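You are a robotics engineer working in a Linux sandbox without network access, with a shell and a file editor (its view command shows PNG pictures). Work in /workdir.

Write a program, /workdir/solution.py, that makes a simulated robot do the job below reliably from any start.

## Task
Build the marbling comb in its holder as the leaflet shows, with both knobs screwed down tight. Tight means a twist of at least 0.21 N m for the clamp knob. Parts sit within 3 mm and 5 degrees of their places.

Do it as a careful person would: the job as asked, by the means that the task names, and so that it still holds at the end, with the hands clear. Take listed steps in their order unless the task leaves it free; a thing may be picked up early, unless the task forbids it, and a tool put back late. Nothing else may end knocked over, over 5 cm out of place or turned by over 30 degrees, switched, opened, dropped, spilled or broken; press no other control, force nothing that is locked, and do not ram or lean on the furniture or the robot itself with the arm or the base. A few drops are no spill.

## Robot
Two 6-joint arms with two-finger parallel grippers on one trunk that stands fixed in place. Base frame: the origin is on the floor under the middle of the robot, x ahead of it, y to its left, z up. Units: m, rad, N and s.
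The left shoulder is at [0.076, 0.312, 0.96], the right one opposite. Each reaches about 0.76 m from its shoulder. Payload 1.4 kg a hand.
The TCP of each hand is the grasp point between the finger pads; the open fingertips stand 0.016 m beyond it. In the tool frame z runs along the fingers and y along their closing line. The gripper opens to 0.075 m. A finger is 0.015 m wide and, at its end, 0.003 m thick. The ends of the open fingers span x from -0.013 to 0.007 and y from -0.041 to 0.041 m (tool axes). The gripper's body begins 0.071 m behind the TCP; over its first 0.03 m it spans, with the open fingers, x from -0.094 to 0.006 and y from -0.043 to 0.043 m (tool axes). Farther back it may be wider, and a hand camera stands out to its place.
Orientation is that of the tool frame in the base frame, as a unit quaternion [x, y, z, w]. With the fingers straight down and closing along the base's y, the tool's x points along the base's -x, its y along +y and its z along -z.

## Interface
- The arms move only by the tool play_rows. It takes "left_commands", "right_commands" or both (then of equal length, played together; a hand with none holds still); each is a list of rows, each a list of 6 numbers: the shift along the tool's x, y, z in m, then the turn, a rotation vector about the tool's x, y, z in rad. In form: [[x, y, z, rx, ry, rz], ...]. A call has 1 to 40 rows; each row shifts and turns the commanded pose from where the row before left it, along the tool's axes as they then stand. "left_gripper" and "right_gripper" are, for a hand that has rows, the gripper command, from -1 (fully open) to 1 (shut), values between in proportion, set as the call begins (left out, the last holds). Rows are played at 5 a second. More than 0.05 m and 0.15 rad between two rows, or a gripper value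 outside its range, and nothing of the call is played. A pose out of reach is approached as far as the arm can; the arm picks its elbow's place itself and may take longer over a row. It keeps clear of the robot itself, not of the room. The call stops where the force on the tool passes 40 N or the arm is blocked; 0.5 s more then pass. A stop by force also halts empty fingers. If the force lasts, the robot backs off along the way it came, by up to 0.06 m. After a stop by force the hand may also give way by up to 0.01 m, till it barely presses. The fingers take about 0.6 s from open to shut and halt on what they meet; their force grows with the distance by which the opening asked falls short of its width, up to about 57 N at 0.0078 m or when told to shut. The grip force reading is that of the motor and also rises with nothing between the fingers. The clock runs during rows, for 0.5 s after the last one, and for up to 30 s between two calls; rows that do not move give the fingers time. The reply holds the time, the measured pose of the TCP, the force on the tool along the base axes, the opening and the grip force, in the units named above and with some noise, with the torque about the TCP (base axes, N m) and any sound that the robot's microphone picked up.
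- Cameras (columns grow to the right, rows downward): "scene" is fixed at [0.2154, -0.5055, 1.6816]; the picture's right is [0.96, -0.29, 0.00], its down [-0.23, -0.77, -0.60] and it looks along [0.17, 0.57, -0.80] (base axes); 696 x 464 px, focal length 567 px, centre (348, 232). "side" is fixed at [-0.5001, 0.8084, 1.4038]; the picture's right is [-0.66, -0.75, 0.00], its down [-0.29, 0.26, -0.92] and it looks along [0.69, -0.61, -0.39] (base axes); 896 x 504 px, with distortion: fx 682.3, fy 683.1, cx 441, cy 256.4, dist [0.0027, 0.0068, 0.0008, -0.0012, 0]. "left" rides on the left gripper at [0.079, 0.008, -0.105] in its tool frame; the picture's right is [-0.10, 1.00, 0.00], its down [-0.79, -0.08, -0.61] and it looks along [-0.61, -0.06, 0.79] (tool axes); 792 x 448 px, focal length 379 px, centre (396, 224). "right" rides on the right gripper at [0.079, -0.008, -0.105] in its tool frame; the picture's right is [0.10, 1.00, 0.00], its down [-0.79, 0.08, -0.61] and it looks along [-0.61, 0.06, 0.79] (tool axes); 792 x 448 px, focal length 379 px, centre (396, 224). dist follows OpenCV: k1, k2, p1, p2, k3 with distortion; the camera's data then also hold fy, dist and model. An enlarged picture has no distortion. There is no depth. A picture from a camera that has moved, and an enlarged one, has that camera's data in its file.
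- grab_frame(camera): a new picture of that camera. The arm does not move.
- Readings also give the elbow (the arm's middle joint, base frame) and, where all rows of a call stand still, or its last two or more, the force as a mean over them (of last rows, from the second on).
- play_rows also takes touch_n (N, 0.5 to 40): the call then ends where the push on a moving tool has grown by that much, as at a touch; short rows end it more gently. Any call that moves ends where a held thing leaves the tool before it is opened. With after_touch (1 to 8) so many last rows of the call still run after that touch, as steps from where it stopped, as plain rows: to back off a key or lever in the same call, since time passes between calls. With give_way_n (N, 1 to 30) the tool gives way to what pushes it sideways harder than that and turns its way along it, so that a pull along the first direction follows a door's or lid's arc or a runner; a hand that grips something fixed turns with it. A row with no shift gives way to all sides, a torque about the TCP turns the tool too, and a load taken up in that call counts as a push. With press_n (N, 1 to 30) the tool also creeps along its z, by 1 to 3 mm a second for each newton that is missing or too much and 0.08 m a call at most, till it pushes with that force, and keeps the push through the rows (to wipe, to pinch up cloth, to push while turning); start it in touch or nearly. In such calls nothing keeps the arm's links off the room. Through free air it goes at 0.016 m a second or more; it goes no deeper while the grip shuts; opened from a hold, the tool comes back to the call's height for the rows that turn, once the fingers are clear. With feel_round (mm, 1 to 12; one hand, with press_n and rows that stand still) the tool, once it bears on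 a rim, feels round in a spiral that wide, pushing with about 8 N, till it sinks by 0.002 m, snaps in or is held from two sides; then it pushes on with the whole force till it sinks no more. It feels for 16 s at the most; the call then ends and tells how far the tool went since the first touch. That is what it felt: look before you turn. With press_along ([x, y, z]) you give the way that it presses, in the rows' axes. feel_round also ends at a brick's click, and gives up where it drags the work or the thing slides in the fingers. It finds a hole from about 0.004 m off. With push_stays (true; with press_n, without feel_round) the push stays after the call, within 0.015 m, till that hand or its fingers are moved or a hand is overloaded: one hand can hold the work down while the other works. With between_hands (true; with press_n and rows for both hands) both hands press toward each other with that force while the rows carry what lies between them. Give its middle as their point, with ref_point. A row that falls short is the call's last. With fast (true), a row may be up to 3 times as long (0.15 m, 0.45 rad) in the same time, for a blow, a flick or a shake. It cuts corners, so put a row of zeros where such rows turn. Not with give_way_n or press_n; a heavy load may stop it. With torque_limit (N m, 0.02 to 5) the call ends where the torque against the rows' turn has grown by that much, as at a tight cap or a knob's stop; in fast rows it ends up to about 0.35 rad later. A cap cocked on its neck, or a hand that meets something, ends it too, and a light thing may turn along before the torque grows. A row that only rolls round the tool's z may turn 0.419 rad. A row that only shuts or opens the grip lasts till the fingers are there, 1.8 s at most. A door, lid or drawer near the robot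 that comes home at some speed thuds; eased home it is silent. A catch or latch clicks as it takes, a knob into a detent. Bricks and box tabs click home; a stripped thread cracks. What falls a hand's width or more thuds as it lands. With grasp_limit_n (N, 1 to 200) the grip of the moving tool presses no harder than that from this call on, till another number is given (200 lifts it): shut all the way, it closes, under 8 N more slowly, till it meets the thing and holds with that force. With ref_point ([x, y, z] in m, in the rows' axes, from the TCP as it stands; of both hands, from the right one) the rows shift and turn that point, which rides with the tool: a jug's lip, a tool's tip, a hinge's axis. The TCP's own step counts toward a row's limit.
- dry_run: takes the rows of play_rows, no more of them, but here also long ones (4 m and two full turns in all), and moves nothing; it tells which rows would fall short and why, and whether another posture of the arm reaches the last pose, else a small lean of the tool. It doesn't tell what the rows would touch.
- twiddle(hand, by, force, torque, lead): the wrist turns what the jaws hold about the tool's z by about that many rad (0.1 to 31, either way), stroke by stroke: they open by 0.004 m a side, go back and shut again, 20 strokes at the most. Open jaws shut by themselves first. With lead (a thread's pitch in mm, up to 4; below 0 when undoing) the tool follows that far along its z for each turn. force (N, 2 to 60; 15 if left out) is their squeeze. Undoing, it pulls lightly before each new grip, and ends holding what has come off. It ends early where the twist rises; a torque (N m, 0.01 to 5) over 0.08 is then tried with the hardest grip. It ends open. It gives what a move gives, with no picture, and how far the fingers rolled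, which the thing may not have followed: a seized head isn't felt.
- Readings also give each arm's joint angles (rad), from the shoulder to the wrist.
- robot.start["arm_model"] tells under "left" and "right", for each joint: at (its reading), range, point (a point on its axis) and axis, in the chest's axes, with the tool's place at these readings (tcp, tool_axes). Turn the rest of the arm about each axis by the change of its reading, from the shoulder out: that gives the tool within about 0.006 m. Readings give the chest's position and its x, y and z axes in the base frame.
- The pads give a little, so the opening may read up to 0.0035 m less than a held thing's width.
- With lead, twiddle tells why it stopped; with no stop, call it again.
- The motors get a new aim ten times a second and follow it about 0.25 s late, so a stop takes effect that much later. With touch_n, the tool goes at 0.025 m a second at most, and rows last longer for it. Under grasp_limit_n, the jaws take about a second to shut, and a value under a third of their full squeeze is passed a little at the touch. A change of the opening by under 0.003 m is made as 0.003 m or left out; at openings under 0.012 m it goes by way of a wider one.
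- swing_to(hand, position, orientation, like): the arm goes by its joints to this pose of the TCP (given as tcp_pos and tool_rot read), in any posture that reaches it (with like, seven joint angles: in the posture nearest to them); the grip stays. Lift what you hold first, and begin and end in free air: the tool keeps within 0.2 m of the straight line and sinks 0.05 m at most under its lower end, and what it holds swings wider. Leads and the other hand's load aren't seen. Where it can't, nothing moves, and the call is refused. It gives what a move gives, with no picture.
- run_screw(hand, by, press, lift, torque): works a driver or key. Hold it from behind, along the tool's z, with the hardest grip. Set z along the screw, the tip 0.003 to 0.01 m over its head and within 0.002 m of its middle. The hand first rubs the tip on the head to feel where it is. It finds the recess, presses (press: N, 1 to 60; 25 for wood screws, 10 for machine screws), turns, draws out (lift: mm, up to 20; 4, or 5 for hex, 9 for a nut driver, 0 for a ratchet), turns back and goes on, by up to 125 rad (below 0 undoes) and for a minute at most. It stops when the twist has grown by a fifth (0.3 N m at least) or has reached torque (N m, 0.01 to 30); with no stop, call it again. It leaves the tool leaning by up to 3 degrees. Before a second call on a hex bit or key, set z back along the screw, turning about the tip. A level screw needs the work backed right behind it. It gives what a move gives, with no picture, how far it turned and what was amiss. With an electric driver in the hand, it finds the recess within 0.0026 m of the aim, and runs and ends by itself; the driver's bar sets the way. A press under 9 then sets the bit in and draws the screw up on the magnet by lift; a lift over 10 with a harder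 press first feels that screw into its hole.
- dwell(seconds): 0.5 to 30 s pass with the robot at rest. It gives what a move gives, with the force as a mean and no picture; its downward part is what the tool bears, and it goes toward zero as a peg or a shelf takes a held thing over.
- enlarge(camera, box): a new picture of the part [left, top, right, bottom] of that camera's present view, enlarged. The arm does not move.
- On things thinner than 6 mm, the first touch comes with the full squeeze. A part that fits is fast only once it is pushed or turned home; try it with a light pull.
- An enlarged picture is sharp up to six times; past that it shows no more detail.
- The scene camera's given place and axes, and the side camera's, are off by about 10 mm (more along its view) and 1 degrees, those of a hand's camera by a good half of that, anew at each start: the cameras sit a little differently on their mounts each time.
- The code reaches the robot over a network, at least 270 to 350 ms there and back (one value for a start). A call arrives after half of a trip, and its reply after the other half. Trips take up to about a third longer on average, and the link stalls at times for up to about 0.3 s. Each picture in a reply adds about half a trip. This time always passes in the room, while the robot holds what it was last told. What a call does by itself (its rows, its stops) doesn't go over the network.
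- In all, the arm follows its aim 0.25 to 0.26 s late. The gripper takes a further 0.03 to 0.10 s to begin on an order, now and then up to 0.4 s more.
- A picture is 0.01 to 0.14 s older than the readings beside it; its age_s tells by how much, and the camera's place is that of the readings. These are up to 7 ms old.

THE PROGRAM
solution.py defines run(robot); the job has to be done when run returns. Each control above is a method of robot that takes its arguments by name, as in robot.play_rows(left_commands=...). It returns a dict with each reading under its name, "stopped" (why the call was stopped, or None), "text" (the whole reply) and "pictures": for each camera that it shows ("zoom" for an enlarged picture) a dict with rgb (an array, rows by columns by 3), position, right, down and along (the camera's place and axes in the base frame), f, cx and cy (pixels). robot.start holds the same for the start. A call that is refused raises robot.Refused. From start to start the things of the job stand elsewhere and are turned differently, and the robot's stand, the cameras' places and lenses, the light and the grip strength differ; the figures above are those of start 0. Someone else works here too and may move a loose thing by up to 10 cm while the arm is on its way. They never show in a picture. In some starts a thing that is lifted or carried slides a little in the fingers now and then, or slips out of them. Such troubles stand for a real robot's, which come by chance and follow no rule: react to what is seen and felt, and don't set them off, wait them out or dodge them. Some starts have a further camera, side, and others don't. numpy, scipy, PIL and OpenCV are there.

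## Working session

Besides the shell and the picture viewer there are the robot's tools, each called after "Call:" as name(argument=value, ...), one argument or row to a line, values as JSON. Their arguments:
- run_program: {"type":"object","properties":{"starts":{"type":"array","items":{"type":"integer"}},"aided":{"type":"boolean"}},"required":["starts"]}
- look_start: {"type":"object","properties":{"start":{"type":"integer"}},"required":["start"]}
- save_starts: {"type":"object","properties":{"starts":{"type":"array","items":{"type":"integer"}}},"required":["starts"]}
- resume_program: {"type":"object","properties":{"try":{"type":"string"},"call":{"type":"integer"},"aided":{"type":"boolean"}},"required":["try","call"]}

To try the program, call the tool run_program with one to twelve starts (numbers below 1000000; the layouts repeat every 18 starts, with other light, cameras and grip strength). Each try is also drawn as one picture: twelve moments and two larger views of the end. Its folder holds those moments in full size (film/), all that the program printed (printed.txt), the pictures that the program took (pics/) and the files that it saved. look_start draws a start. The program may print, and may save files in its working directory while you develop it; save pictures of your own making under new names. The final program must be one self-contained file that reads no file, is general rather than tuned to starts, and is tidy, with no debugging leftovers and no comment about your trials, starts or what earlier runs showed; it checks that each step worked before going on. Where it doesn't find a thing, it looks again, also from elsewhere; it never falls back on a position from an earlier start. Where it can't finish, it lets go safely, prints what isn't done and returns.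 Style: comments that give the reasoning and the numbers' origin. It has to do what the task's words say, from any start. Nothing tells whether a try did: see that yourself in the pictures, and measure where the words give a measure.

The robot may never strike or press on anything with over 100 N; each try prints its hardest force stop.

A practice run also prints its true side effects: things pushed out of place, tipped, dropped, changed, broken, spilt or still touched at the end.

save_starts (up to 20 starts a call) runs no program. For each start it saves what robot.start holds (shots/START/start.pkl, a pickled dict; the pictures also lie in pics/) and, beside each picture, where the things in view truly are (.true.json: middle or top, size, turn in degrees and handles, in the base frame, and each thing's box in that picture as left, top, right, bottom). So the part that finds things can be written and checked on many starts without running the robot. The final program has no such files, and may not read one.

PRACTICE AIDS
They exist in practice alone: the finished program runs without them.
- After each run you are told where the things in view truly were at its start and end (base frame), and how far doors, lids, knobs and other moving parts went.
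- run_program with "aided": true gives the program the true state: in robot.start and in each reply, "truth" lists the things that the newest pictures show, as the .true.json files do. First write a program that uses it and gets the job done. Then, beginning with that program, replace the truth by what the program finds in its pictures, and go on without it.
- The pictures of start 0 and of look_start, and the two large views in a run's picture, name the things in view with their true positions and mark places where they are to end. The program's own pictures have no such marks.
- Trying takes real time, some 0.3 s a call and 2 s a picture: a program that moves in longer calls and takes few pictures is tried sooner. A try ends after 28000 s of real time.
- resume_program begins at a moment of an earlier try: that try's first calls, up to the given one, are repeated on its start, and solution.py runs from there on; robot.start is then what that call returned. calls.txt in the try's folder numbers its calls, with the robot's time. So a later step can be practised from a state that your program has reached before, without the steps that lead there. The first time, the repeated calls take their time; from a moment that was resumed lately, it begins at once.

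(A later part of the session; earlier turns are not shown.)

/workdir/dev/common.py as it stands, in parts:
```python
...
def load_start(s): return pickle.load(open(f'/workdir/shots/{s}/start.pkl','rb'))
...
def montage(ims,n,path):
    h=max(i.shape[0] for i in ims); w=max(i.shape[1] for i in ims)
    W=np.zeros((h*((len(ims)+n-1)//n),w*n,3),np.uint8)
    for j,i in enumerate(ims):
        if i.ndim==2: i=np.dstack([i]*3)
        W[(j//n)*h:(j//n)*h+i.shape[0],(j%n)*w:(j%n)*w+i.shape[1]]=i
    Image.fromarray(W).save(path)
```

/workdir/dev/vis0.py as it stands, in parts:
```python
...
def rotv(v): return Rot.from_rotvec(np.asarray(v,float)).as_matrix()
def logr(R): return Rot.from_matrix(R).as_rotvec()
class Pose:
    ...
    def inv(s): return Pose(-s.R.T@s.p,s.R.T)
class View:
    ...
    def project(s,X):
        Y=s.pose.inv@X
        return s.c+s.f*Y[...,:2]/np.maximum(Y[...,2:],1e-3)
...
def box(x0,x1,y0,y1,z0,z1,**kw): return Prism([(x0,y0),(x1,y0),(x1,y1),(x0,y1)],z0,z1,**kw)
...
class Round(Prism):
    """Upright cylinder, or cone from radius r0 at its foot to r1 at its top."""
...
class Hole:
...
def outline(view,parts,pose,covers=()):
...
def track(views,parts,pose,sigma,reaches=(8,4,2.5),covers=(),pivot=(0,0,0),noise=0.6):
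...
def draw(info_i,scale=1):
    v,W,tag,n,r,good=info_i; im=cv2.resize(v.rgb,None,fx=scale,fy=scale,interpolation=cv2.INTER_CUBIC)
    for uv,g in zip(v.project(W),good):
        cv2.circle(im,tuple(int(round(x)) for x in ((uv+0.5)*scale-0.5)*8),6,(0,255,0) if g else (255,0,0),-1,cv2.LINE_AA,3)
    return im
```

View /workdir/v/a.png

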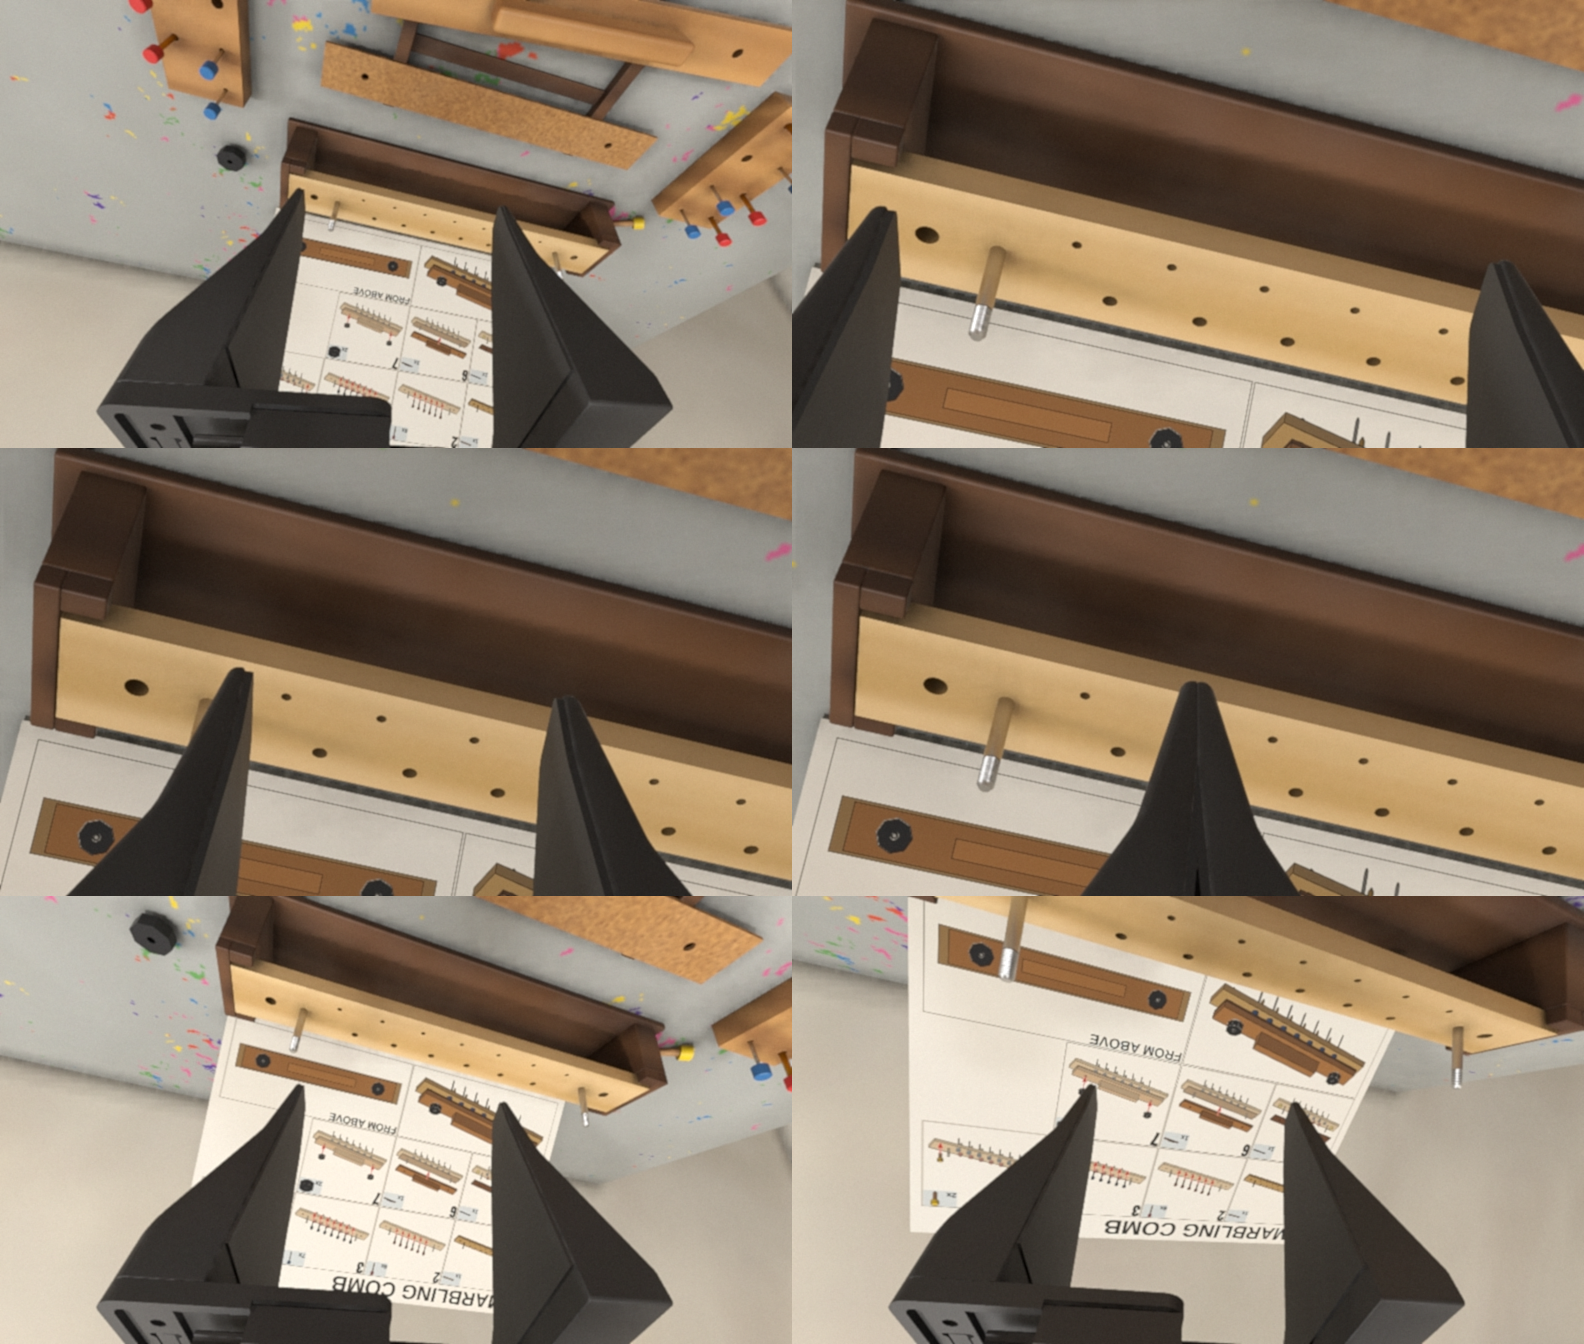

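View /workdir/v/b.png

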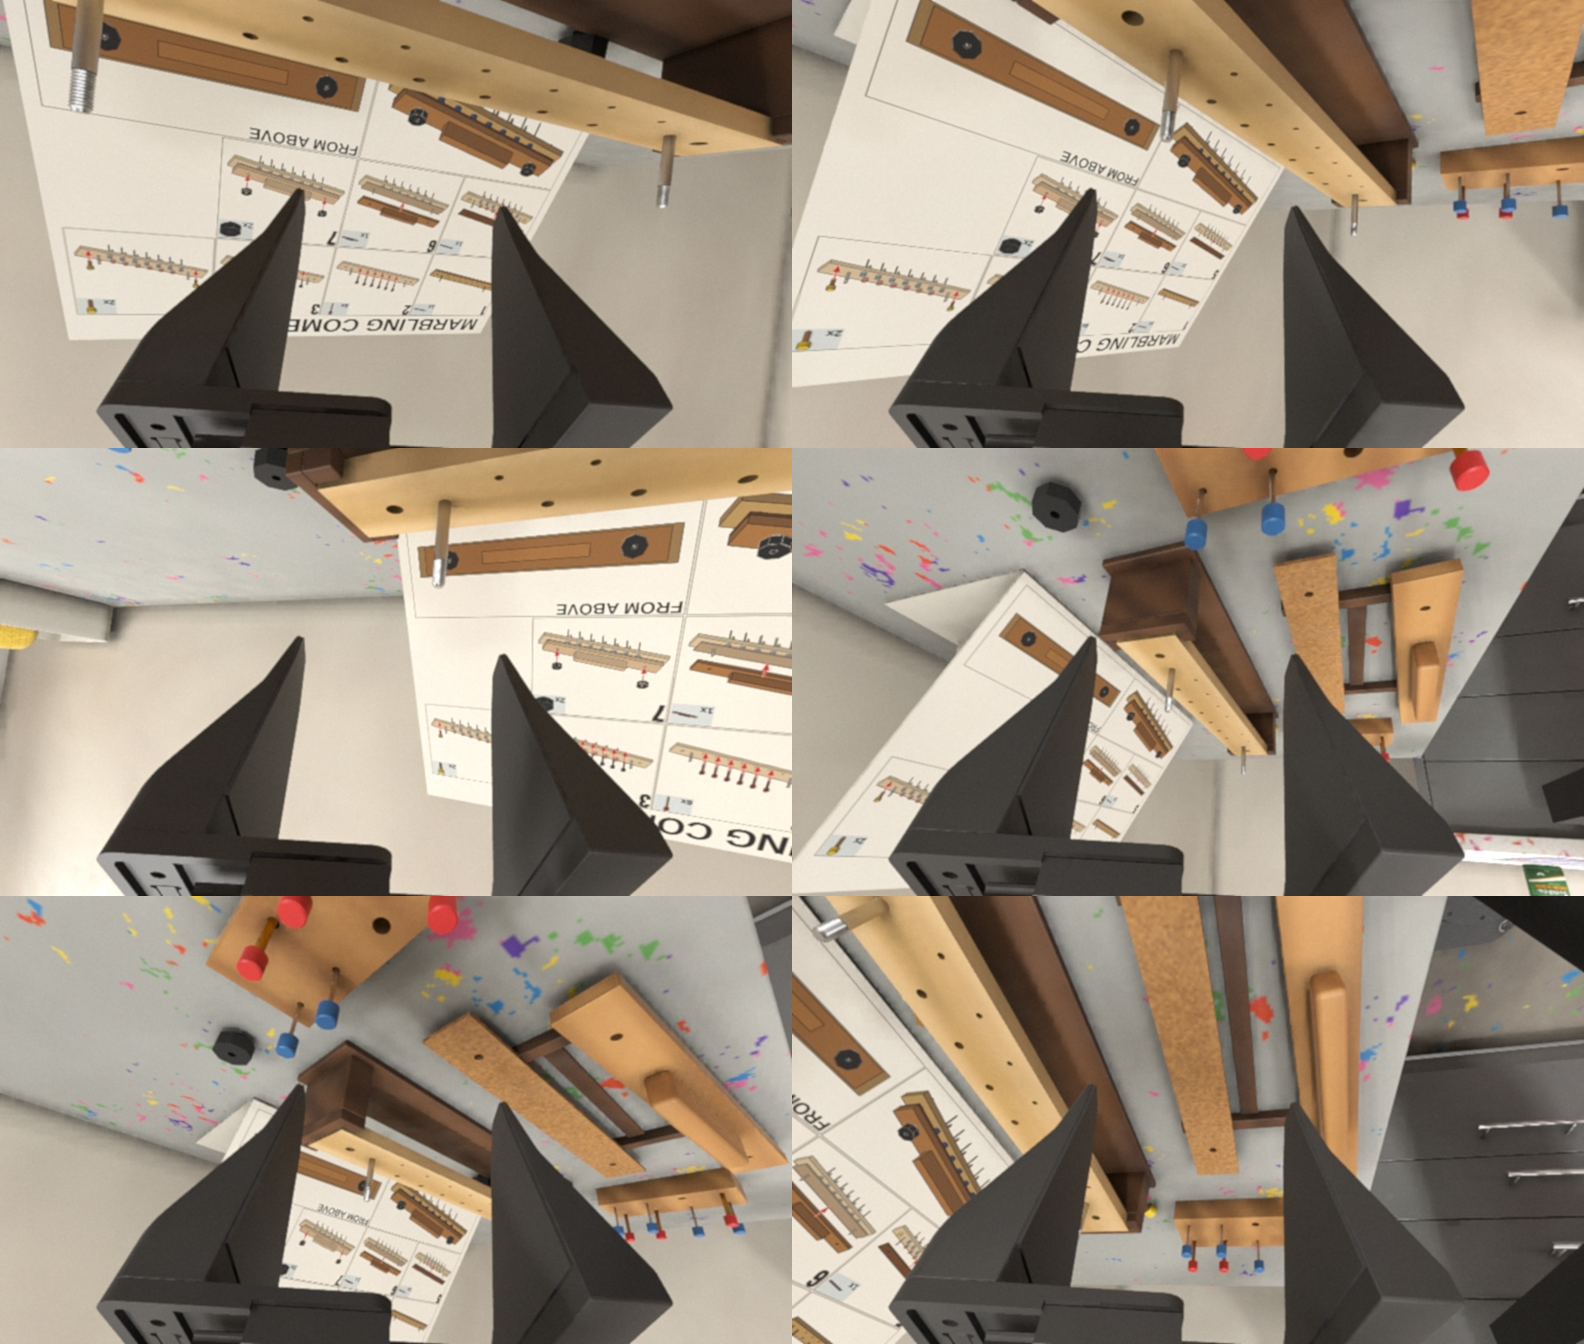

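```bash
cd /workdir/dev; cat kin0.py | head -40; python -c "
from common import *
s=load_start(14)
print(s.keys())
import pprint; pprint.pprint(s['arm_model'],width=200)
recs=pickle.load(open('../runs/007_start14/recs.pkl','rb'))
print({k:v for k,v in recs[0]['pic'].items() if k!='rgb'}); print(recs[0]['r'])
"
```

```text
import numpy as np, pickle
from scipy.spatial.transform import Rotation as Rot
np.set_printoptions(precision=4, suppress=True, linewidth=170)
def zero_model(m):
    at=np.array(m['at']); P=np.array(m['point']); A=np.array(m['axis'])
    tcp=np.array(m['tcp']); R=np.array(m['tool_axes']).T
    q0=np.array([0,0,0,np.pi/2,np.pi/2,np.pi/2,0])
    P=P.copy();A=A.copy()
    for i in [0,1,3,4,5,6]:
        a=A[i]/np.linalg.norm(A[i])
        r=Rot.from_rotvec(a*(q0[i]-at[i])).as_matrix()
        P[i+1:]=(P[i+1:]-P[i])@r.T+P[i]; A[i+1:]=A[i+1:]@r.T
        tcp=r@(tcp-P[i])+P[i]; R=r@R
    return P,A,tcp,R
for s in (0,6,13):
    d=pickle.load(open(f'shots/{s}/start.pkl','rb'))
    for h in ('left','right'):
        P,A,t,R=zero_model(d['arm_model'][h])
        print(s,h);print(np.c_[P,A]);print(t,R.ravel())
dict_keys(['stopped', 'text', 'clock', 'left_tcp_pos', 'left_tool_rot', 'left_ft_force', 'left_torque', 'left_opening', 'left_grip_force', 'left_joint angles', 'left_elbow', 'right_tcp_pos', 'right_tool_rot', 'right_ft_force', 'right_torque', 'right_opening', 'right_grip_force', 'right_joint angles', 'right_elbow', 'chest position', 'chest axes', 'pictures', 'arm_model'])
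{'left': {'at': [-0.4873, 0.08814, 0.0, 1.59645, 1.45683, 1.57813, -0.48625],
          'axis': [[0.0, 0.0, -1.0], [-0.4682, 0.8836, 0.0], [0.0, 0.0, 0.0], [-0.4682, 0.8836, 0.0], [-0.4682, 0.8836, 0.0], [0.8836, 0.4682, 0.0003], [0.0032, -0.0066, 1.0]],
          'point': [[0.06, 0.3, -0.0409], [0.0777, 0.3093, 0.0], [0.0777, 0.3093, 0.0], [0.0982, 0.3202, 0.263], [0.3193, 0.4374, 0.2948], [0.3542, 0.4559, 0.2208], [0.3192, 0.4377, 0.1855]],
          'range': [[-2.58309, 3.01942], [-1.53589, 2.05949], [0.0, 0.0], [0.03491, 3.05433], [-1.53589, 1.53589], [0.03491, 3.10669], [-2.05949, 2.05949]],
          'slides': [False, False, False, False, False, False, False],
          'tcp': [0.2748, 0.4385, 0.0546],
          'tool_axes': [[-1.0, -0.001, 0.0032], [-0.0009, 1.0, 0.0066], [-0.0032, 0.0066, -1.0]]},
 'right': {'at': [0.48904, 0.19495, 0.0, 1.46398, 1.47917, 1.57254, 0.48607],
           'axis': [[0.0, 0.0, 1.0], [-0.4698, 0.8828, 0.0], [0.0, 0.0, 0.0], [-0.4698, 0.8828, 0.0], [-0.4698, 0.8828, 0.0], [-0.8828, -0.4698, -0.0034], [0.0038, 0.0001, -1.0]],
           'point': [[0.06, -0.3, -0.0409], [0.0776, -0.2906, 0.0], [0.0776, -0.2906, 0.0], [0.1228, -0.2666, 0.259], [0.3429, -0.1494, 0.2972], [0.378, -0.1308, 0.2233], [0.3433, -0.1493, 0.1879]],
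           'range': [[-2.58309, 3.01942], [-1.53589, 2.05949], [0.0, 0.0], [0.03491, 3.05433], [-1.53589, 1.53589], [0.03491, 3.10669], [-2.05949, 2.05949]],
           'slides': [False, False, False, False, False, False, False],
           'tcp': [0.2998, -0.1494, 0.0567],
           'tool_axes': [[-1.0, -0.003, -0.0038], [-0.003, 1.0, 0.0001], [0.0038, 0.0001, -1.0]]}}
{'position': array([ 0.3325, -0.1942,  1.0898]), 'right': array([-0.2717,  0.9623, -0.0121]), 'down': array([0.646 , 0.1917, 0.7388]), 'along': array([ 0.7133,  0.1929, -0.6737]), 'f': 379.3, 'cx': 396.0, 'cy': 224.0, 'age_s': 0.065}
{'stopped': None, 'text': "clock: 8.1\nleft_tcp_pos: [0.2745, 0.4387, 1.0147]\nleft_tool_rot: [-0.001, 1.0, 0.003, -0.002]\nleft_ft_force: [-0.4, 0.5, 0.0]\nleft_torque: [-0.02, 0.0, 0.02]\nleft_opening: 0.075\nleft_grip_force: 0.0\nleft_joint angles: [-0.489, 0.089, 0.0, 1.597, 1.457, 1.578, -0.487]\nleft_elbow: [0.0981, 0.3201, 1.2231]\nright_tcp_pos: [0.4248, -0.1694, 1.0001]\nright_tool_rot: [-0.089, 0.992, 0.01, 0.087]\nright_ft_force: [-1.1, -0.1, -0.9]\nright_torque: [-0.02, 0.02, 0.03]\nright_opening: 0.075\nright_grip_force: 0.1\nright_joint angles: [0.337, 0.48, 0.0, 1.131, 1.358, 1.593, 0.155]\nright_elbow: [0.194, -0.2531, 1.194]\nright joints allow a turn about the tool's z of: [1.92, -2.269]\nchest position: [-0.0002, -0.0, 0.96]\nchest axes: [[1.0, 0.0, 0.0], [0.0, 1.0, 0.0], [0.0, 0.0, 1.0]]", 'clock': 8.1, 'left_tcp_pos': [0.2745, 0.4387, 1.0147], 'left_tool_rot': [-0.001, 1.0, 0.003, -0.002], 'left_ft_force': [-0.4, 0.5, 0.0], 'left_torque': [-0.02, 0.0, 0.02], 'left_opening': 0.075, 'left_grip_force': 0.0, 'left_joint angles': [-0.489, 0.089, 0.0, 1.597, 1.457, 1.578, -0.487], 'left_elbow': [0.0981, 0.3201, 1.2231], 'right_tcp_pos': [0.4248, -0.1694, 1.0001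], 'right_tool_rot': [-0.089, 0.992, 0.01, 0.087], 'right_ft_force': [-1.1, -0.1, -0.9], 'right_torque': [-0.02, 0.02, 0.03], 'right_opening': 0.075, 'right_grip_force': 0.1, 'right_joint angles': [0.337, 0.48, 0.0, 1.131, 1.358, 1.593, 0.155], 'right_elbow': [0.194, -0.2531, 1.194], "right joints allow a turn about the tool's z of": [1.92, -2.269], 'chest position': [-0.0002, -0.0, 0.96], 'chest axes': [[1.0, 0.0, 0.0], [0.0, 1.0, 0.0], [0.0, 0.0, 1.0]]}
```

```bash
cd /workdir/dev; cat >> vis0.py <<'EOF'
def edge_maps(view,spread,shrink=2):
    key=('edges',spread)
    if key not in view.smooth:
        im=cv2.resize(np.sqrt(cv2.GaussianBlur(view.rgb.astype(np.float32),(0,0),0.8)),None,fx=1/shrink,fy=1/shrink,interpolation=cv2.INTER_AREA)
        gx,gy=cv2.Sobel(im,-1,1,0),cv2.Sobel(im,-1,0,1)
        a,b,c=(gx*gx).sum(2),(gx*gy).sum(2),(gy*gy).sum(2)
        ang=0.5*np.arctan2(2*b,a-c); mag=np.minimum(np.sqrt(a+c)/4,1)
        maps=[]
        for k in range(8):
            m=cv2.dilate((mag*np.cos(ang-k*np.pi/8)**16).astype(np.float32),np.ones((2*spread+1,)*2,np.uint8))
            m=cv2.GaussianBlur(m,(0,0),0.5+0.5*spread); maps.append(m-cv2.blur(m,(25,25)))
        view.smooth[key]=np.array(maps)
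    return view.smooth[key]
def coarse_turns(view,parts,pose,span=8,spread=1,covers=(),n=4):
    X,T,tag=outline(view,parts,pose,covers)
    if len(X)<20: return []
    W=pose@X; uv=view.project(W); t=view.project(W+1e-4*T@pose.R.T)-uv
    wt=np.minimum(np.linalg.norm(np.diff(uv,axis=0,append=uv[-1:]),axis=1),4)
    pick=np.random.default_rng(0).choice(len(X),250,p=wt/wt.sum())
    k=(np.round((np.arctan2(t[:,1],t[:,0])+np.pi/2)/(np.pi/8)).astype(int)%8)[pick]
    Y=(view.pose.inv@W)[pick].astype(np.float32); M=edge_maps(view,spread)
    g=np.radians(np.arange(-span,span+.1,0.5)); gz=np.radians(np.arange(-span,span+.1,1.))
    G=np.stack(np.meshgrid(g,g,gz,indexing='ij'),-1); Rs=rotv(G.reshape(-1,3)).astype(np.float32)
    Z=np.einsum('nij,pj->npi',Rs,Y,optimize=True); u=((view.c[0]+view.f*Z[...,0]/Z[...,2])/2).astype(int); v=((view.c[1]+view.f*Z[...,1]/Z[...,2])/2).astype(int)
    ok=(u>=0)&(v>=0)&(u<M.shape[2])&(v<M.shape[1])
    S=(M[k,v.clip(0,M.shape[1]-1),u.clip(0,M.shape[2]-1)]*ok).mean(1).reshape(G.shape[:3])
    from scipy.ndimage import maximum_filter
    peaks=np.argwhere(S==maximum_filter(S,5)); peaks=sorted(peaks,key=lambda i:-S[tuple(i)])[:n]
    return [(S[tuple(i)],Pose(view.pose.p,view.pose.R@rotv(G[tuple(i)]).T)) for i in peaks]
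EOF
cat > t4.py <<'EOF'
from common import *
from vis0 import *
import time
def holder(row=0.013,guide=0.153,stud=0.128,hw=0.026,hl=0.18,th=0.012,sh=0.041):
    parts=[Hole((-row,0.034*k,0),0.0017) for k in range(-3,4)]+[Hole((row,0.034*(k+.5),0),0.0027) for k in range(-3,3)]+[Hole((0,s*guide,0),0.0042) for s in (-1,1)]
    parts+=[box(-hw,hw,-hl,hl,-th,0)]
    parts+=[Round((0,s*stud),.003,.003,0,sh,step=0.002,rims=(False,True)) for s in (-1,1)]
    return parts
if __name__=='__main__':
  out={}
  for s in (14,0,9,4):
    recs=[r for r in pickle.load(open(f'../runs/007_start{s}/recs.pkl','rb')) if 'p' in r]
    hp=pickle.load(open(f'/tmp/hp{s}.pkl','rb')); hp=Pose(np.r_[hp.p[:2],0.805])
    ims=[]
    for h in ('right','left'):
      for i,r in enumerate(recs):
        if r['h']!=h: continue
        v=View(r['pic']); v0=v.pose; best=None; t=time.time()
        for sc,cp in coarse_turns(v,holder(),hp,span=9,spread=2,n=6):
            v.pose=cp
            pose,fr,info,H=track([v],holder(),hp,[.02]*3+[.05]*3,reaches=(14,8,5,3,2.5))
            if best is None or fr>best[0]: best=(fr,pose,info,cp,sc,H)
        if best is None: continue
        fr,pose,info,cp,sc,H=best; v.pose=cp; ims.append(draw(info[0]))
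        rel=pose.inv@cp; tr=hp@rel
        print(s,h,i,round(fr,2),round(sc,2),len(info[0][1]),((tr.p-v0.p)*1000).round(1),np.degrees(logr(tr.R@v0.R.T)).round(1),round(time.time()-t,1))
        out[s,i]=(rel,fr)
    montage([cv2.resize(i,None,fx=.66,fy=.66) for i in ims],3,f'../v/m{s}.png')
  pickle.dump(out,open('/tmp/rel.pkl','wb'))
EOF
ls /tmp/hp*.pkl || python t3.py; python t4.py
```

```text
/tmp/hp0.pkl
/tmp/hp14.pkl
/tmp/hp4.pkl
/tmp/hp9.pkl
14 right 0 0.87 0.18 581 [ -5.7   2.7 -16.4] [-3.5 -4.1 -1.4] 0.6
14 right 1 0.96 0.25 581 [ -3.5   3.9 -16.2] [-2.8 -4.  -2.4] 0.3
14 right 2 0.8 0.3 476 [-4.4  4.  -6.3] [-2.4 -1.9 -4.3] 0.4
14 right 3 0.81 0.33 469 [-2.5  2.1 -8.3] [-1.7 -1.6 -4.9] 0.3
14 right 4 0.92 0.29 556 [ 0.7 -4.9 -8.4] [-2.6 -1.9 -3.4] 0.3
14 right 5 0.91 0.26 231 [  5.1   4.8 -15.9] [-1.9 -3.4 -2.8] 0.3
14 right 6 0.94 0.21 585 [  1.7 -11.5   1.1] [-3.6 -0.5 -1.7] 0.5
14 right 7 0.62 0.11 591 [-2.3 -3.4 -6.7] [-3.4 -1.9 -2.6] 0.4
14 right 8 0.7 0.25 508 [ 0.  -3.8 -5.7] [-2.9 -4.9 -1.4] 0.3
14 right 9 0.91 0.24 326 [ -1.7   8.6 -15.1] [-3.7 -2.8 -2.5] 0.4
14 right 10 0.9 0.22 475 [  2.1   2.8 -13.1] [-1.6 -2.5 -3.8] 0.4
14 left 11 0.55 0.23 525 [ 3.6 -2.8  4.4] [1.9 4.4 5.3] 0.3
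14 left 12 0.54 0.23 495 [ 0.9 -4.3  0.7] [1.7 4.7 6.3] 0.5
14 left 13 0.92 0.32 560 [ 10.2  -5.9 -10. ] [1.  3.9 3.4] 0.3
14 left 14 0.7 0.16 240 [ 18.6   4.8 -10.7] [-0.4  0.5  0.8] 0.3
14 left 15 0.96 0.23 583 [ 6.5 -4.6 -3.9] [1.5 4.4 3.2] 0.3
14 left 16 0.63 0.1 590 [ 9.4 -9.  -9.3] [1.3 2.8 3.7] 0.3
14 left 17 0.59 0.17 302 [ 5.3 -1.3 17.5] [2.3 4.2 4.6] 0.3
14 left 18 0.67 0.14 447 [10.7 -2.6 -4.8] [0.8 3.3 4.1] 0.5
0 right 0 0.7 0.13 581 [ 2.9 -7.  -1.7] [-3.7  4.2 -1.7] 0.5
0 right 1 0.95 0.26 581 [  2.1 -10.7  -6.6] [-3.2  4.5 -1.1] 0.3
0 right 2 0.94 0.17 555 [  4.6 -14.4 -14.4] [-2.7  5.2 -0.7] 0.3
0 right 3 0.47 0.09 500 [ 3.4 -2.4  1.7] [-1.6 10.9  3. ] 0.4
0 right 4 0.68 0.14 569 [  1.4  -6.  -11.4] [-1.8  5.6 -1.8] 0.4
0 right 5 0.94 0.24 234 [  4.2  -5.9 -14. ] [-2.5  5.2 -1.2] 0.5
0 right 6 0.96 0.18 577 [  3.2 -13.3  -4.7] [ 1.   6.3 -1.7] 0.3
0 right 7 0.52 0.12 591 [-32.1   7.3  16.9] [ 1.3 -7.1  0.7] 0.3
0 right 8 0.52 0.13 559 [ 7.2 -1.7  5.1] [-6.7  3.7 -3.8] 0.3
0 right 9 0.85 0.2 311 [ 2.8 -0.4 -2. ] [-1.4  5.6 -1.5] 0.3
0 right 10 0.68 0.12 451 [  2.5  -4.7 -13.6] [-2.9  5.6 -1.9] 0.3
0 left 11 0.84 0.16 580 [ -5.    7.9 -28.1] [-0.9 -3.5 -1.4] 0.3
0 left 12 0.97 0.25 580 [  1.9   7.5 -24.2] [-0.4 -3.2 -1.6] 0.5
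0 left 13 0.8 0.28 434 [  4.6   9.8 -10.2] [ 0.9 -1.7 -0.5] 0.3
0 left 14 0.81 0.26 432 [  7.8  10.3 -12.3] [ 0.9 -1.7 -0.2] 0.3
0 left 15 0.66 0.17 507 [  7.2   1.2 -17.2] [ 0.7 -4.7 -0.4] 0.3
0 left 16 0.73 0.21 226 [  4.   15.2 -13.8] [-0.7 -1.4 -3. ] 0.3
0 left 17 0.96 0.2 574 [ 6.9 15.6 -9.5] [ 0.2 -2.1 -0.9] 0.3
0 left 18 0.69 0.12 592 [  2.3  10.5 -15. ] [ 0.1 -2.4 -0.7] 0.5
0 left 19 0.81 0.23 464 [  4.4   7.4 -19.9] [-0.7 -2.8 -1.2] 0.3
0 left 20 0.95 0.25 332 [  1.5   7.8 -21.8] [-0.3 -2.8 -1.4] 0.3
0 left 21 0.94 0.22 449 [ 10.7   9.9 -17.1] [ 0.4 -2.6 -1.1] 0.3
9 right 0 0.7 0.13 430 [ 3.7 10.9 -0.6] [-2.3 -0.4 -0.5] 0.5
9 right 1 0.8 0.15 367 [11.6  6.1 -8.3] [-1.5 -1.1  0.9] 0.4
9 right 2 0.8 0.18 489 [10.5  2.1 -3.2] [-1.1 -1.3  0.8] 0.6
9 right 3 0.78 0.12 586 [  6.7 -16.9  -9.8] [-0.5 -3.8  0.7] 0.4
9 right 4 0.52 0.08 591 [19.3  5.6 17.3] [-1.9 -0.1  6.5] 0.4
9 right 5 0.89 0.16 377 [  9.  -23.3  -9.2] [-0.  -1.2  1.1] 0.3
9 right 6 0.57 0.14 513 [2.4 2.6 2.2] [-1.7  0.6  0. ] 0.3
9 left 7 0.66 0.14 581 [  7.8   1.3 -23.5] [-5.2 -4.3 -1.6] 0.4
9 left 8 0.71 0.15 581 [  7.5   9.6 -14.1] [-2.5 -4.1  0.8] 0.3
9 left 9 0.71 0.18 476 [ 9.8  8.5 -6.8] [-2.  -3.5  0.7] 0.3
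9 left 10 0.69 0.14 462 [12.2  9.5 -6. ] [-2.2 -3.2  0.3] 0.3
9 left 11 0.78 0.2 526 [  8.8 -12.6  -0.4] [-1.7 -2.2  1. ] 0.3
9 left 12 0.8 0.22 181 [ 11.7 -18.9  -6.7] [-2.9 -4.1 -0.7] 0.3
9 left 13 0.93 0.23 586 [  5.  -15.7  -3.8] [-0.9 -3.3  1.8] 0.3
9 left 14 0.4 0.12 591 [ 32.   -2.2 -20.5] [-0.4 -6.1 -5.3] 0.5
9 left 15 0.38 0.14 537 [  6.7   7.  -18.5] [-4.3 -3.5  0. ] 0.3
9 left 16 0.96 0.18 339 [  8.9 -24.5 -15.2] [-1.6 -4.8  1.4] 0.3
9 left 17 0.79 0.14 417 [10.4 10.  -5.2] [-1.8 -3.5  0.9] 0.3
4 right 0 0.72 0.16 581 [ -8.9  22.4 -20.8] [-2.6  0.5  2.4] 0.5
4 right 1 0.82 0.22 581 [ -5.2  22.6 -17.9] [-3.   0.6  2. ] 0.3
4 right 2 0.72 0.16 457 [ -3.1  -6.4 -12.9] [-3.9  0.7  0.8] 0.3
4 right 3 0.85 0.26 363 [ -1.4  25.8 -10.8] [-4.1  1.2  0.3] 0.3
4 right 4 0.71 0.19 504 [-2.9 -0.7 -8.1] [-3.1  0.9  0.6] 0.3
4 right 5 0.9 0.31 274 [ -9.6  16.2 -14.6] [-3.3  1.9  1.2] 0.3
4 right 6 0.61 0.16 576 [  3.   33.4 -14.8] [0.4 2.1 2.8] 0.3
4 right 7 0.65 0.1 590 [ -7.6   1.1 -11.5] [-2.2  1.4  1. ] 0.5
4 right 8 0.51 0.16 455 [ -6.8   7.6 -14.5] [-3.6 -0.4  1.5] 0.4
4 right 9 0.89 0.22 376 [-11.4  22.6 -17.8] [-2.2  1.6  1.7] 0.3
4 right 10 0.72 0.22 426 [ -3.7  -8.6 -10.7] [-3.9  1.4  0.3] 0.4
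4 left 11 0.64 0.11 580 [ -3.4 -18.7  12.6] [ 7.2 -9.1  4.3] 0.4
4 left 12 0.66 0.13 581 [-10.9  -1.4 -13.5] [4.2 1.6 0.5] 0.4
4 left 13 0.72 0.21 493 [ -7.1   2.1 -12.1] [3.9 2.1 0.7] 0.5
4 left 14 0.72 0.17 456 [ -3.9   5.  -12.4] [3.8 2.4 0.8] 0.4
4 left 15 0.66 0.15 554 [-10.3   1.2  -7.8] [3.  2.8 0.8] 0.4
4 left 16 0.3 0.13 225 [-4.7  7.1 10.6] [-10.2   6.9  -1.7] 0.3
4 left 17 0.94 0.19 571 [-14.4  31.7  -4. ] [1.8 2.6 0.3] 0.4
4 left 18 0.58 0.12 592 [-17.9  30.3  -4.8] [2.8 2.8 1.3] 0.6
4 left 19 0.44 0.11 495 [-14.5  -5.3  -9. ] [4.3 1.1 0.3] 0.4
4 left 20 0.65 0.13 239 [-17.3  -3.4  -0.3] [8.3 4.1 7.1] 0.3
4 left 21 0.77 0.21 408 [ -6.    5.2 -11. ] [3.5 2.7 1. ] 0.3
```

View /workdir/v/m4.png

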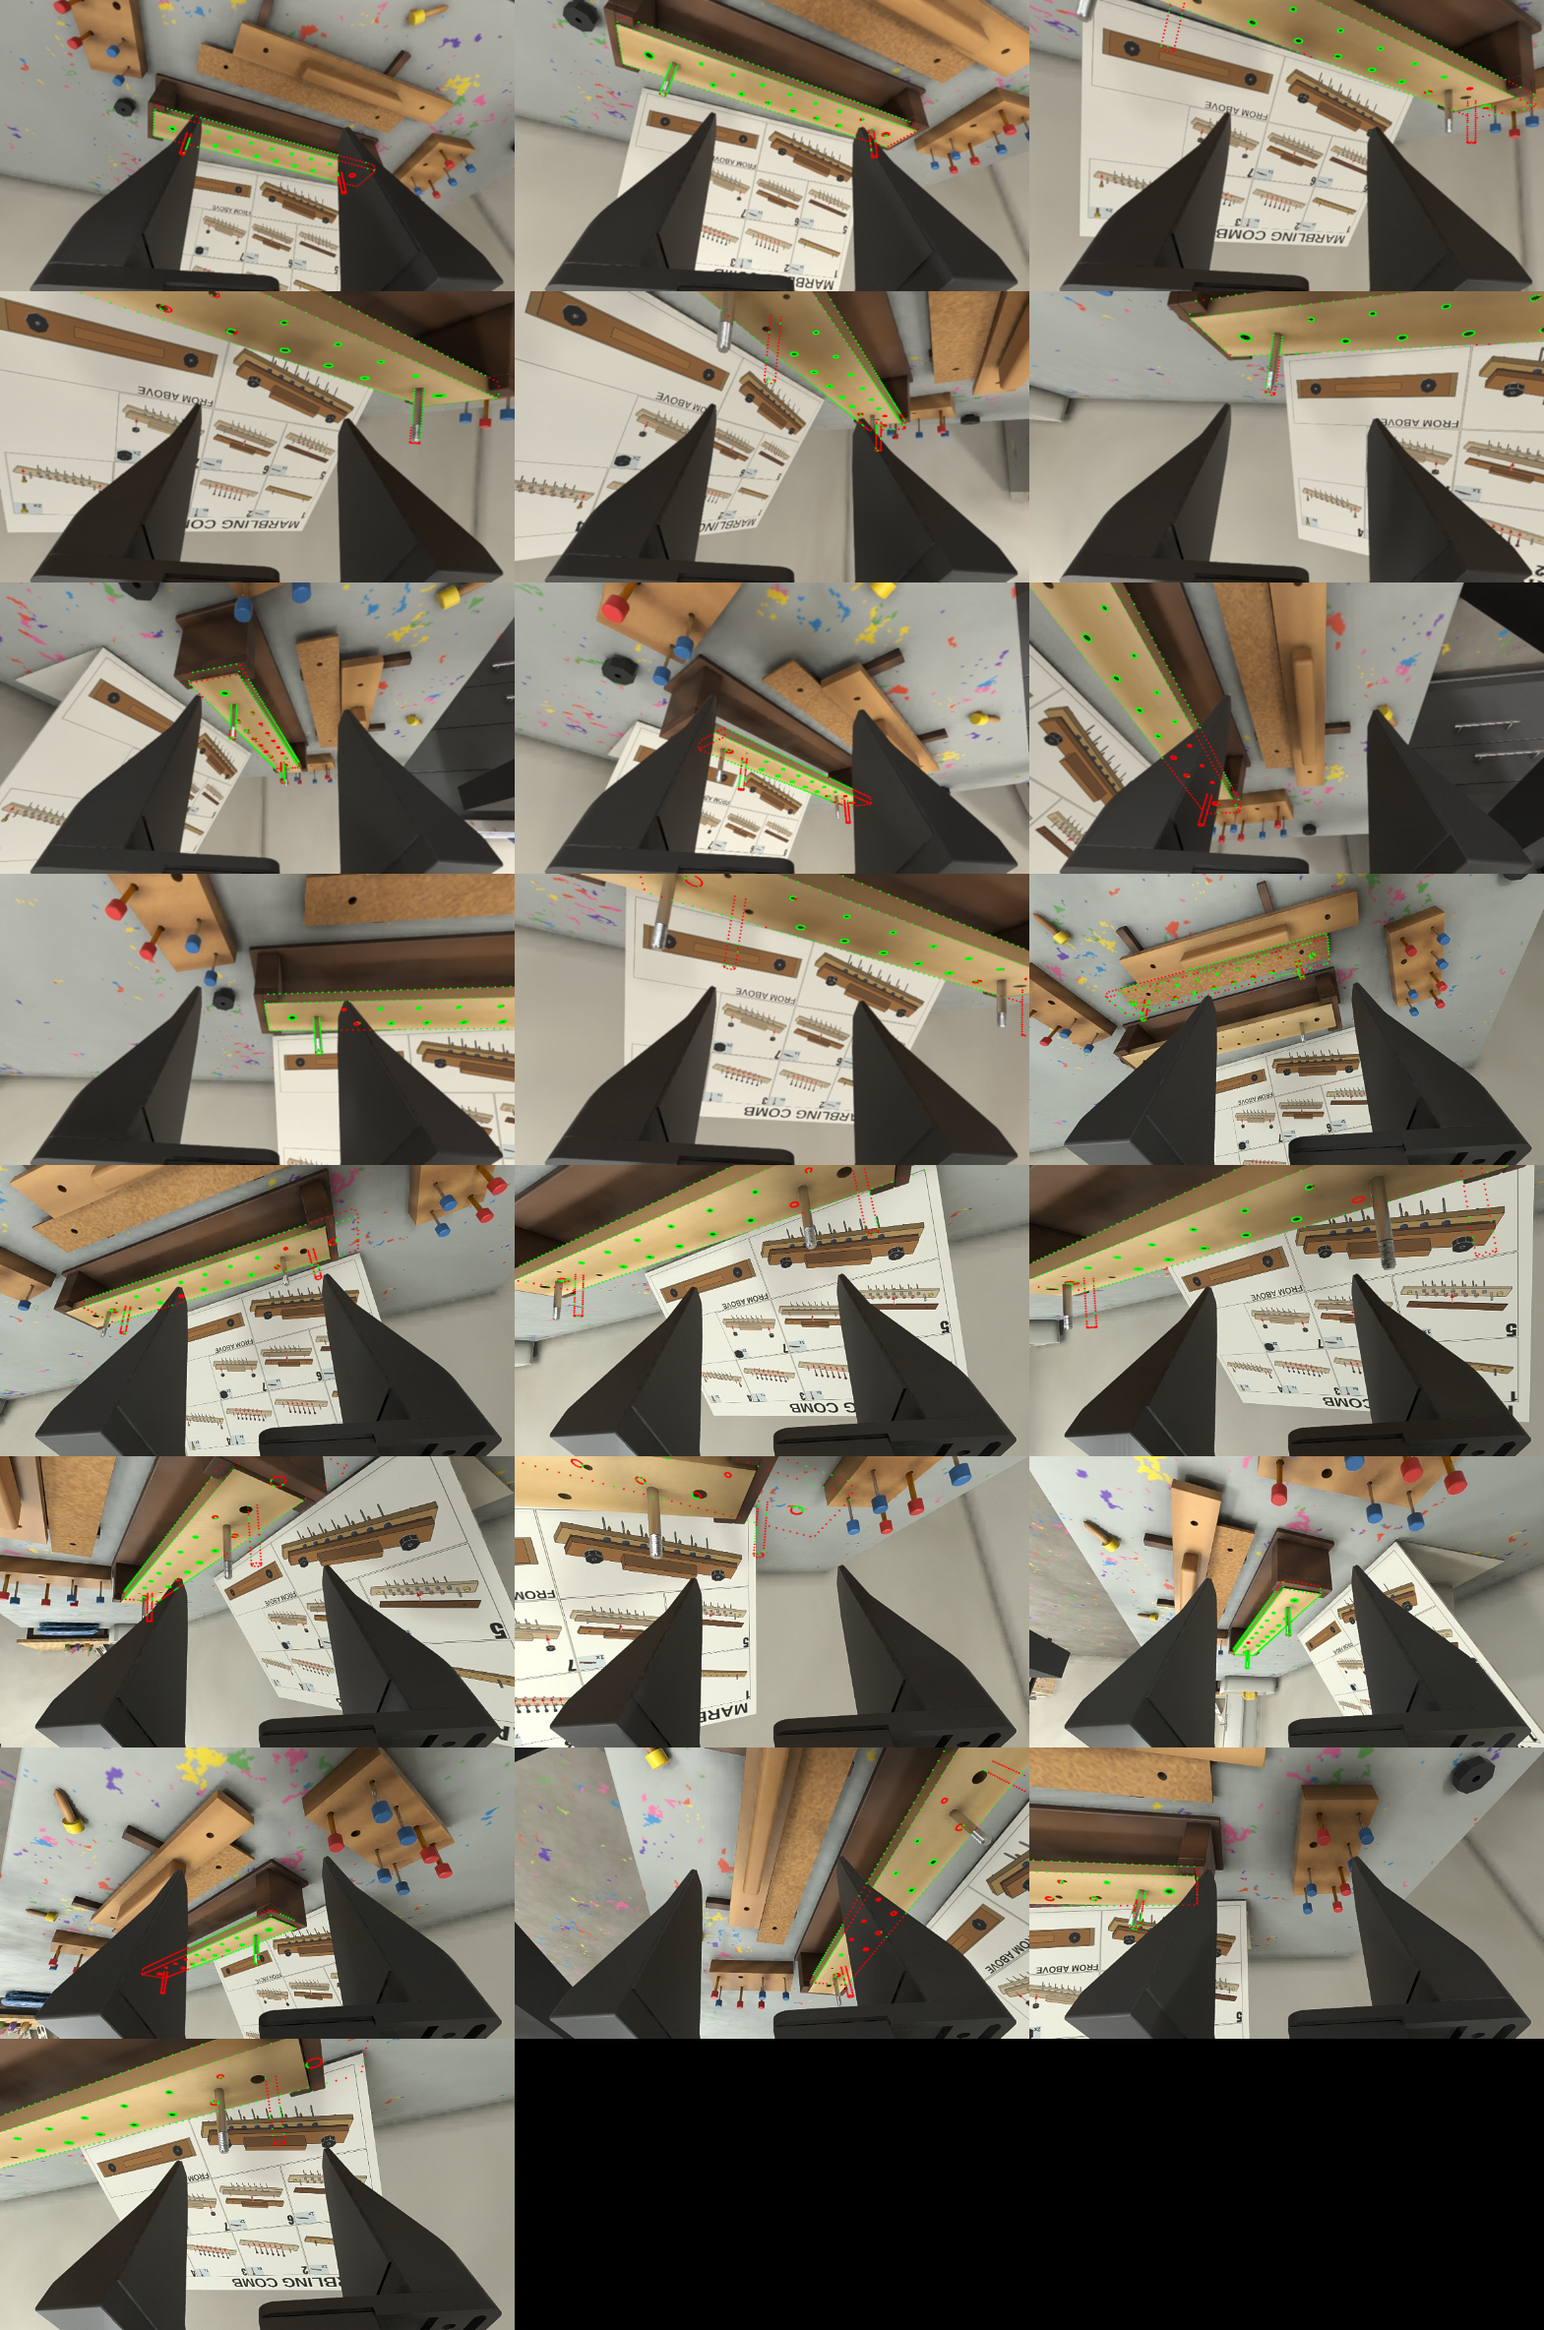

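```bash
cd /workdir/dev; cat > t5.py <<'EOF'
from common import *
from vis0 import *
ims=[]
for s in range(18):
    d=load_start(s)
    for h in ('left','right'):
        ims.append(cv2.resize(d['pictures'][h]['rgb'][150:,60:732],None,fx=.39,fy=.39,interpolation=cv2.INTER_AREA))
montage(ims,6,'../v/a.png')
# nominal mount from start data
for h in ('left','right'):
    Ms=[]
    for s in range(18):
        d=load_start(s); m=d['arm_model'][h]
        T=Pose(d[h+'_tcp_pos'],Rot.from_quat(d[h+'_tool_rot']).as_matrix()); M=T.inv@View(d['pictures'][h]).pose
        Ms.append(np.r_[M.p,logr(M.R)])
    Ms=np.array(Ms); print(h,Ms.mean(0).round(5),Ms.std(0).round(5)); print(rotv(Ms.mean(0)[3:]).T)
EOF
python t5.py
```

```text
left [ 0.0792  0.0077 -0.1043 -0.4966 -0.5469  1.602 ] [0.0002 0.0002 0.0002 0.0012 0.0014 0.0012]
[[-0.0977  0.9952 -0.0005]
 [-0.7871 -0.0776 -0.6119]
 [-0.609  -0.0594  0.791 ]]
right [ 0.0791 -0.0077 -0.1051 -0.533  -0.4838  1.4152] [0.0006 0.0006 0.0001 0.0013 0.001  0.0015]
[[ 0.0977  0.9952  0.0004]
 [-0.7872  0.0775 -0.6119]
 [-0.609   0.0595  0.791 ]]
```

View /workdir/v/a.png

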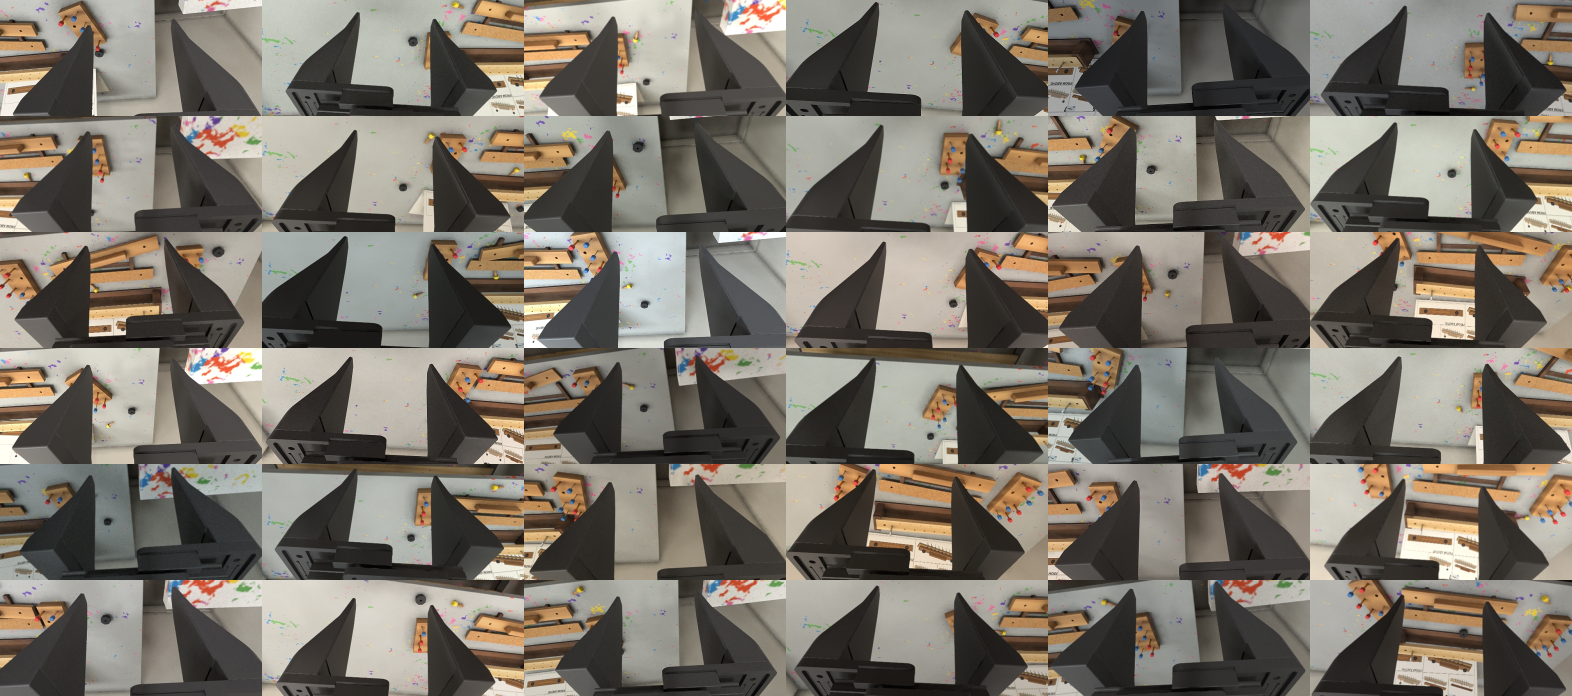

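```bash
cd /workdir/dev; cat > t6.py <<'EOF'
from common import *
from vis0 import *
Ms={}
for h in ('left','right'):
    L=[]
    for s in (14,0,9,4):
        for r in pickle.load(open(f'../runs/007_start{s}/recs.pkl','rb')):
            if r['h']==h and 'p' in r:
                M=Pose(r['p'],r['R']).inv@View(r['pic']).pose; L.append(np.r_[M.p,logr(M.R)])
    L=np.array(L); print(h,L.mean(0).round(5),L.std(0).round(5)); Ms[h]=Pose(L.mean(0)[:3],rotv(L.mean(0)[3:])); print(Ms[h].R.T.round(5))
recs=pickle.load(open('../runs/007_start14/recs.pkl','rb'))
im=recs[8]['pic']['rgb']
im2=np.clip((im/255.)**0.55*255,0,255).astype(np.uint8)
im2=cv2.resize(im2[170:,80:700],None,fx=2.5,fy=2.5,interpolation=cv2.INTER_CUBIC)
for u in range(100,700,50): cv2.putText(im2,str(u),(int((u-80)*2.5),12),0,.45,(255,0,0)); im2[:,int((u-80)*2.5)][::6]=(255,0,0)
for v in range(200,450,50): cv2.putText(im2,str(v),(0,int((v-170)*2.5)),0,.45,(255,0,0)); im2[int((v-170)*2.5)][::6]=(255,0,0)
Image.fromarray(im2).save('../v/a.png')
EOF
python t6.py
```

```text
left [ 0.0795  0.0079 -0.1044 -0.4956 -0.547   1.6023] [0.0003 0.0003 0.0002 0.0016 0.001  0.0013]
[[-0.098   0.9952  0.0001]
 [-0.7875 -0.0775 -0.6115]
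 [-0.6085 -0.06    0.7913]]
right [ 0.0789 -0.0077 -0.1049 -0.5337 -0.4839  1.4161] [0.0005 0.0005 0.0003 0.0014 0.0014 0.0013]
[[ 0.0968  0.9953 -0.0003]
 [-0.787   0.0764 -0.6122]
 [-0.6093  0.0595  0.7907]]
```

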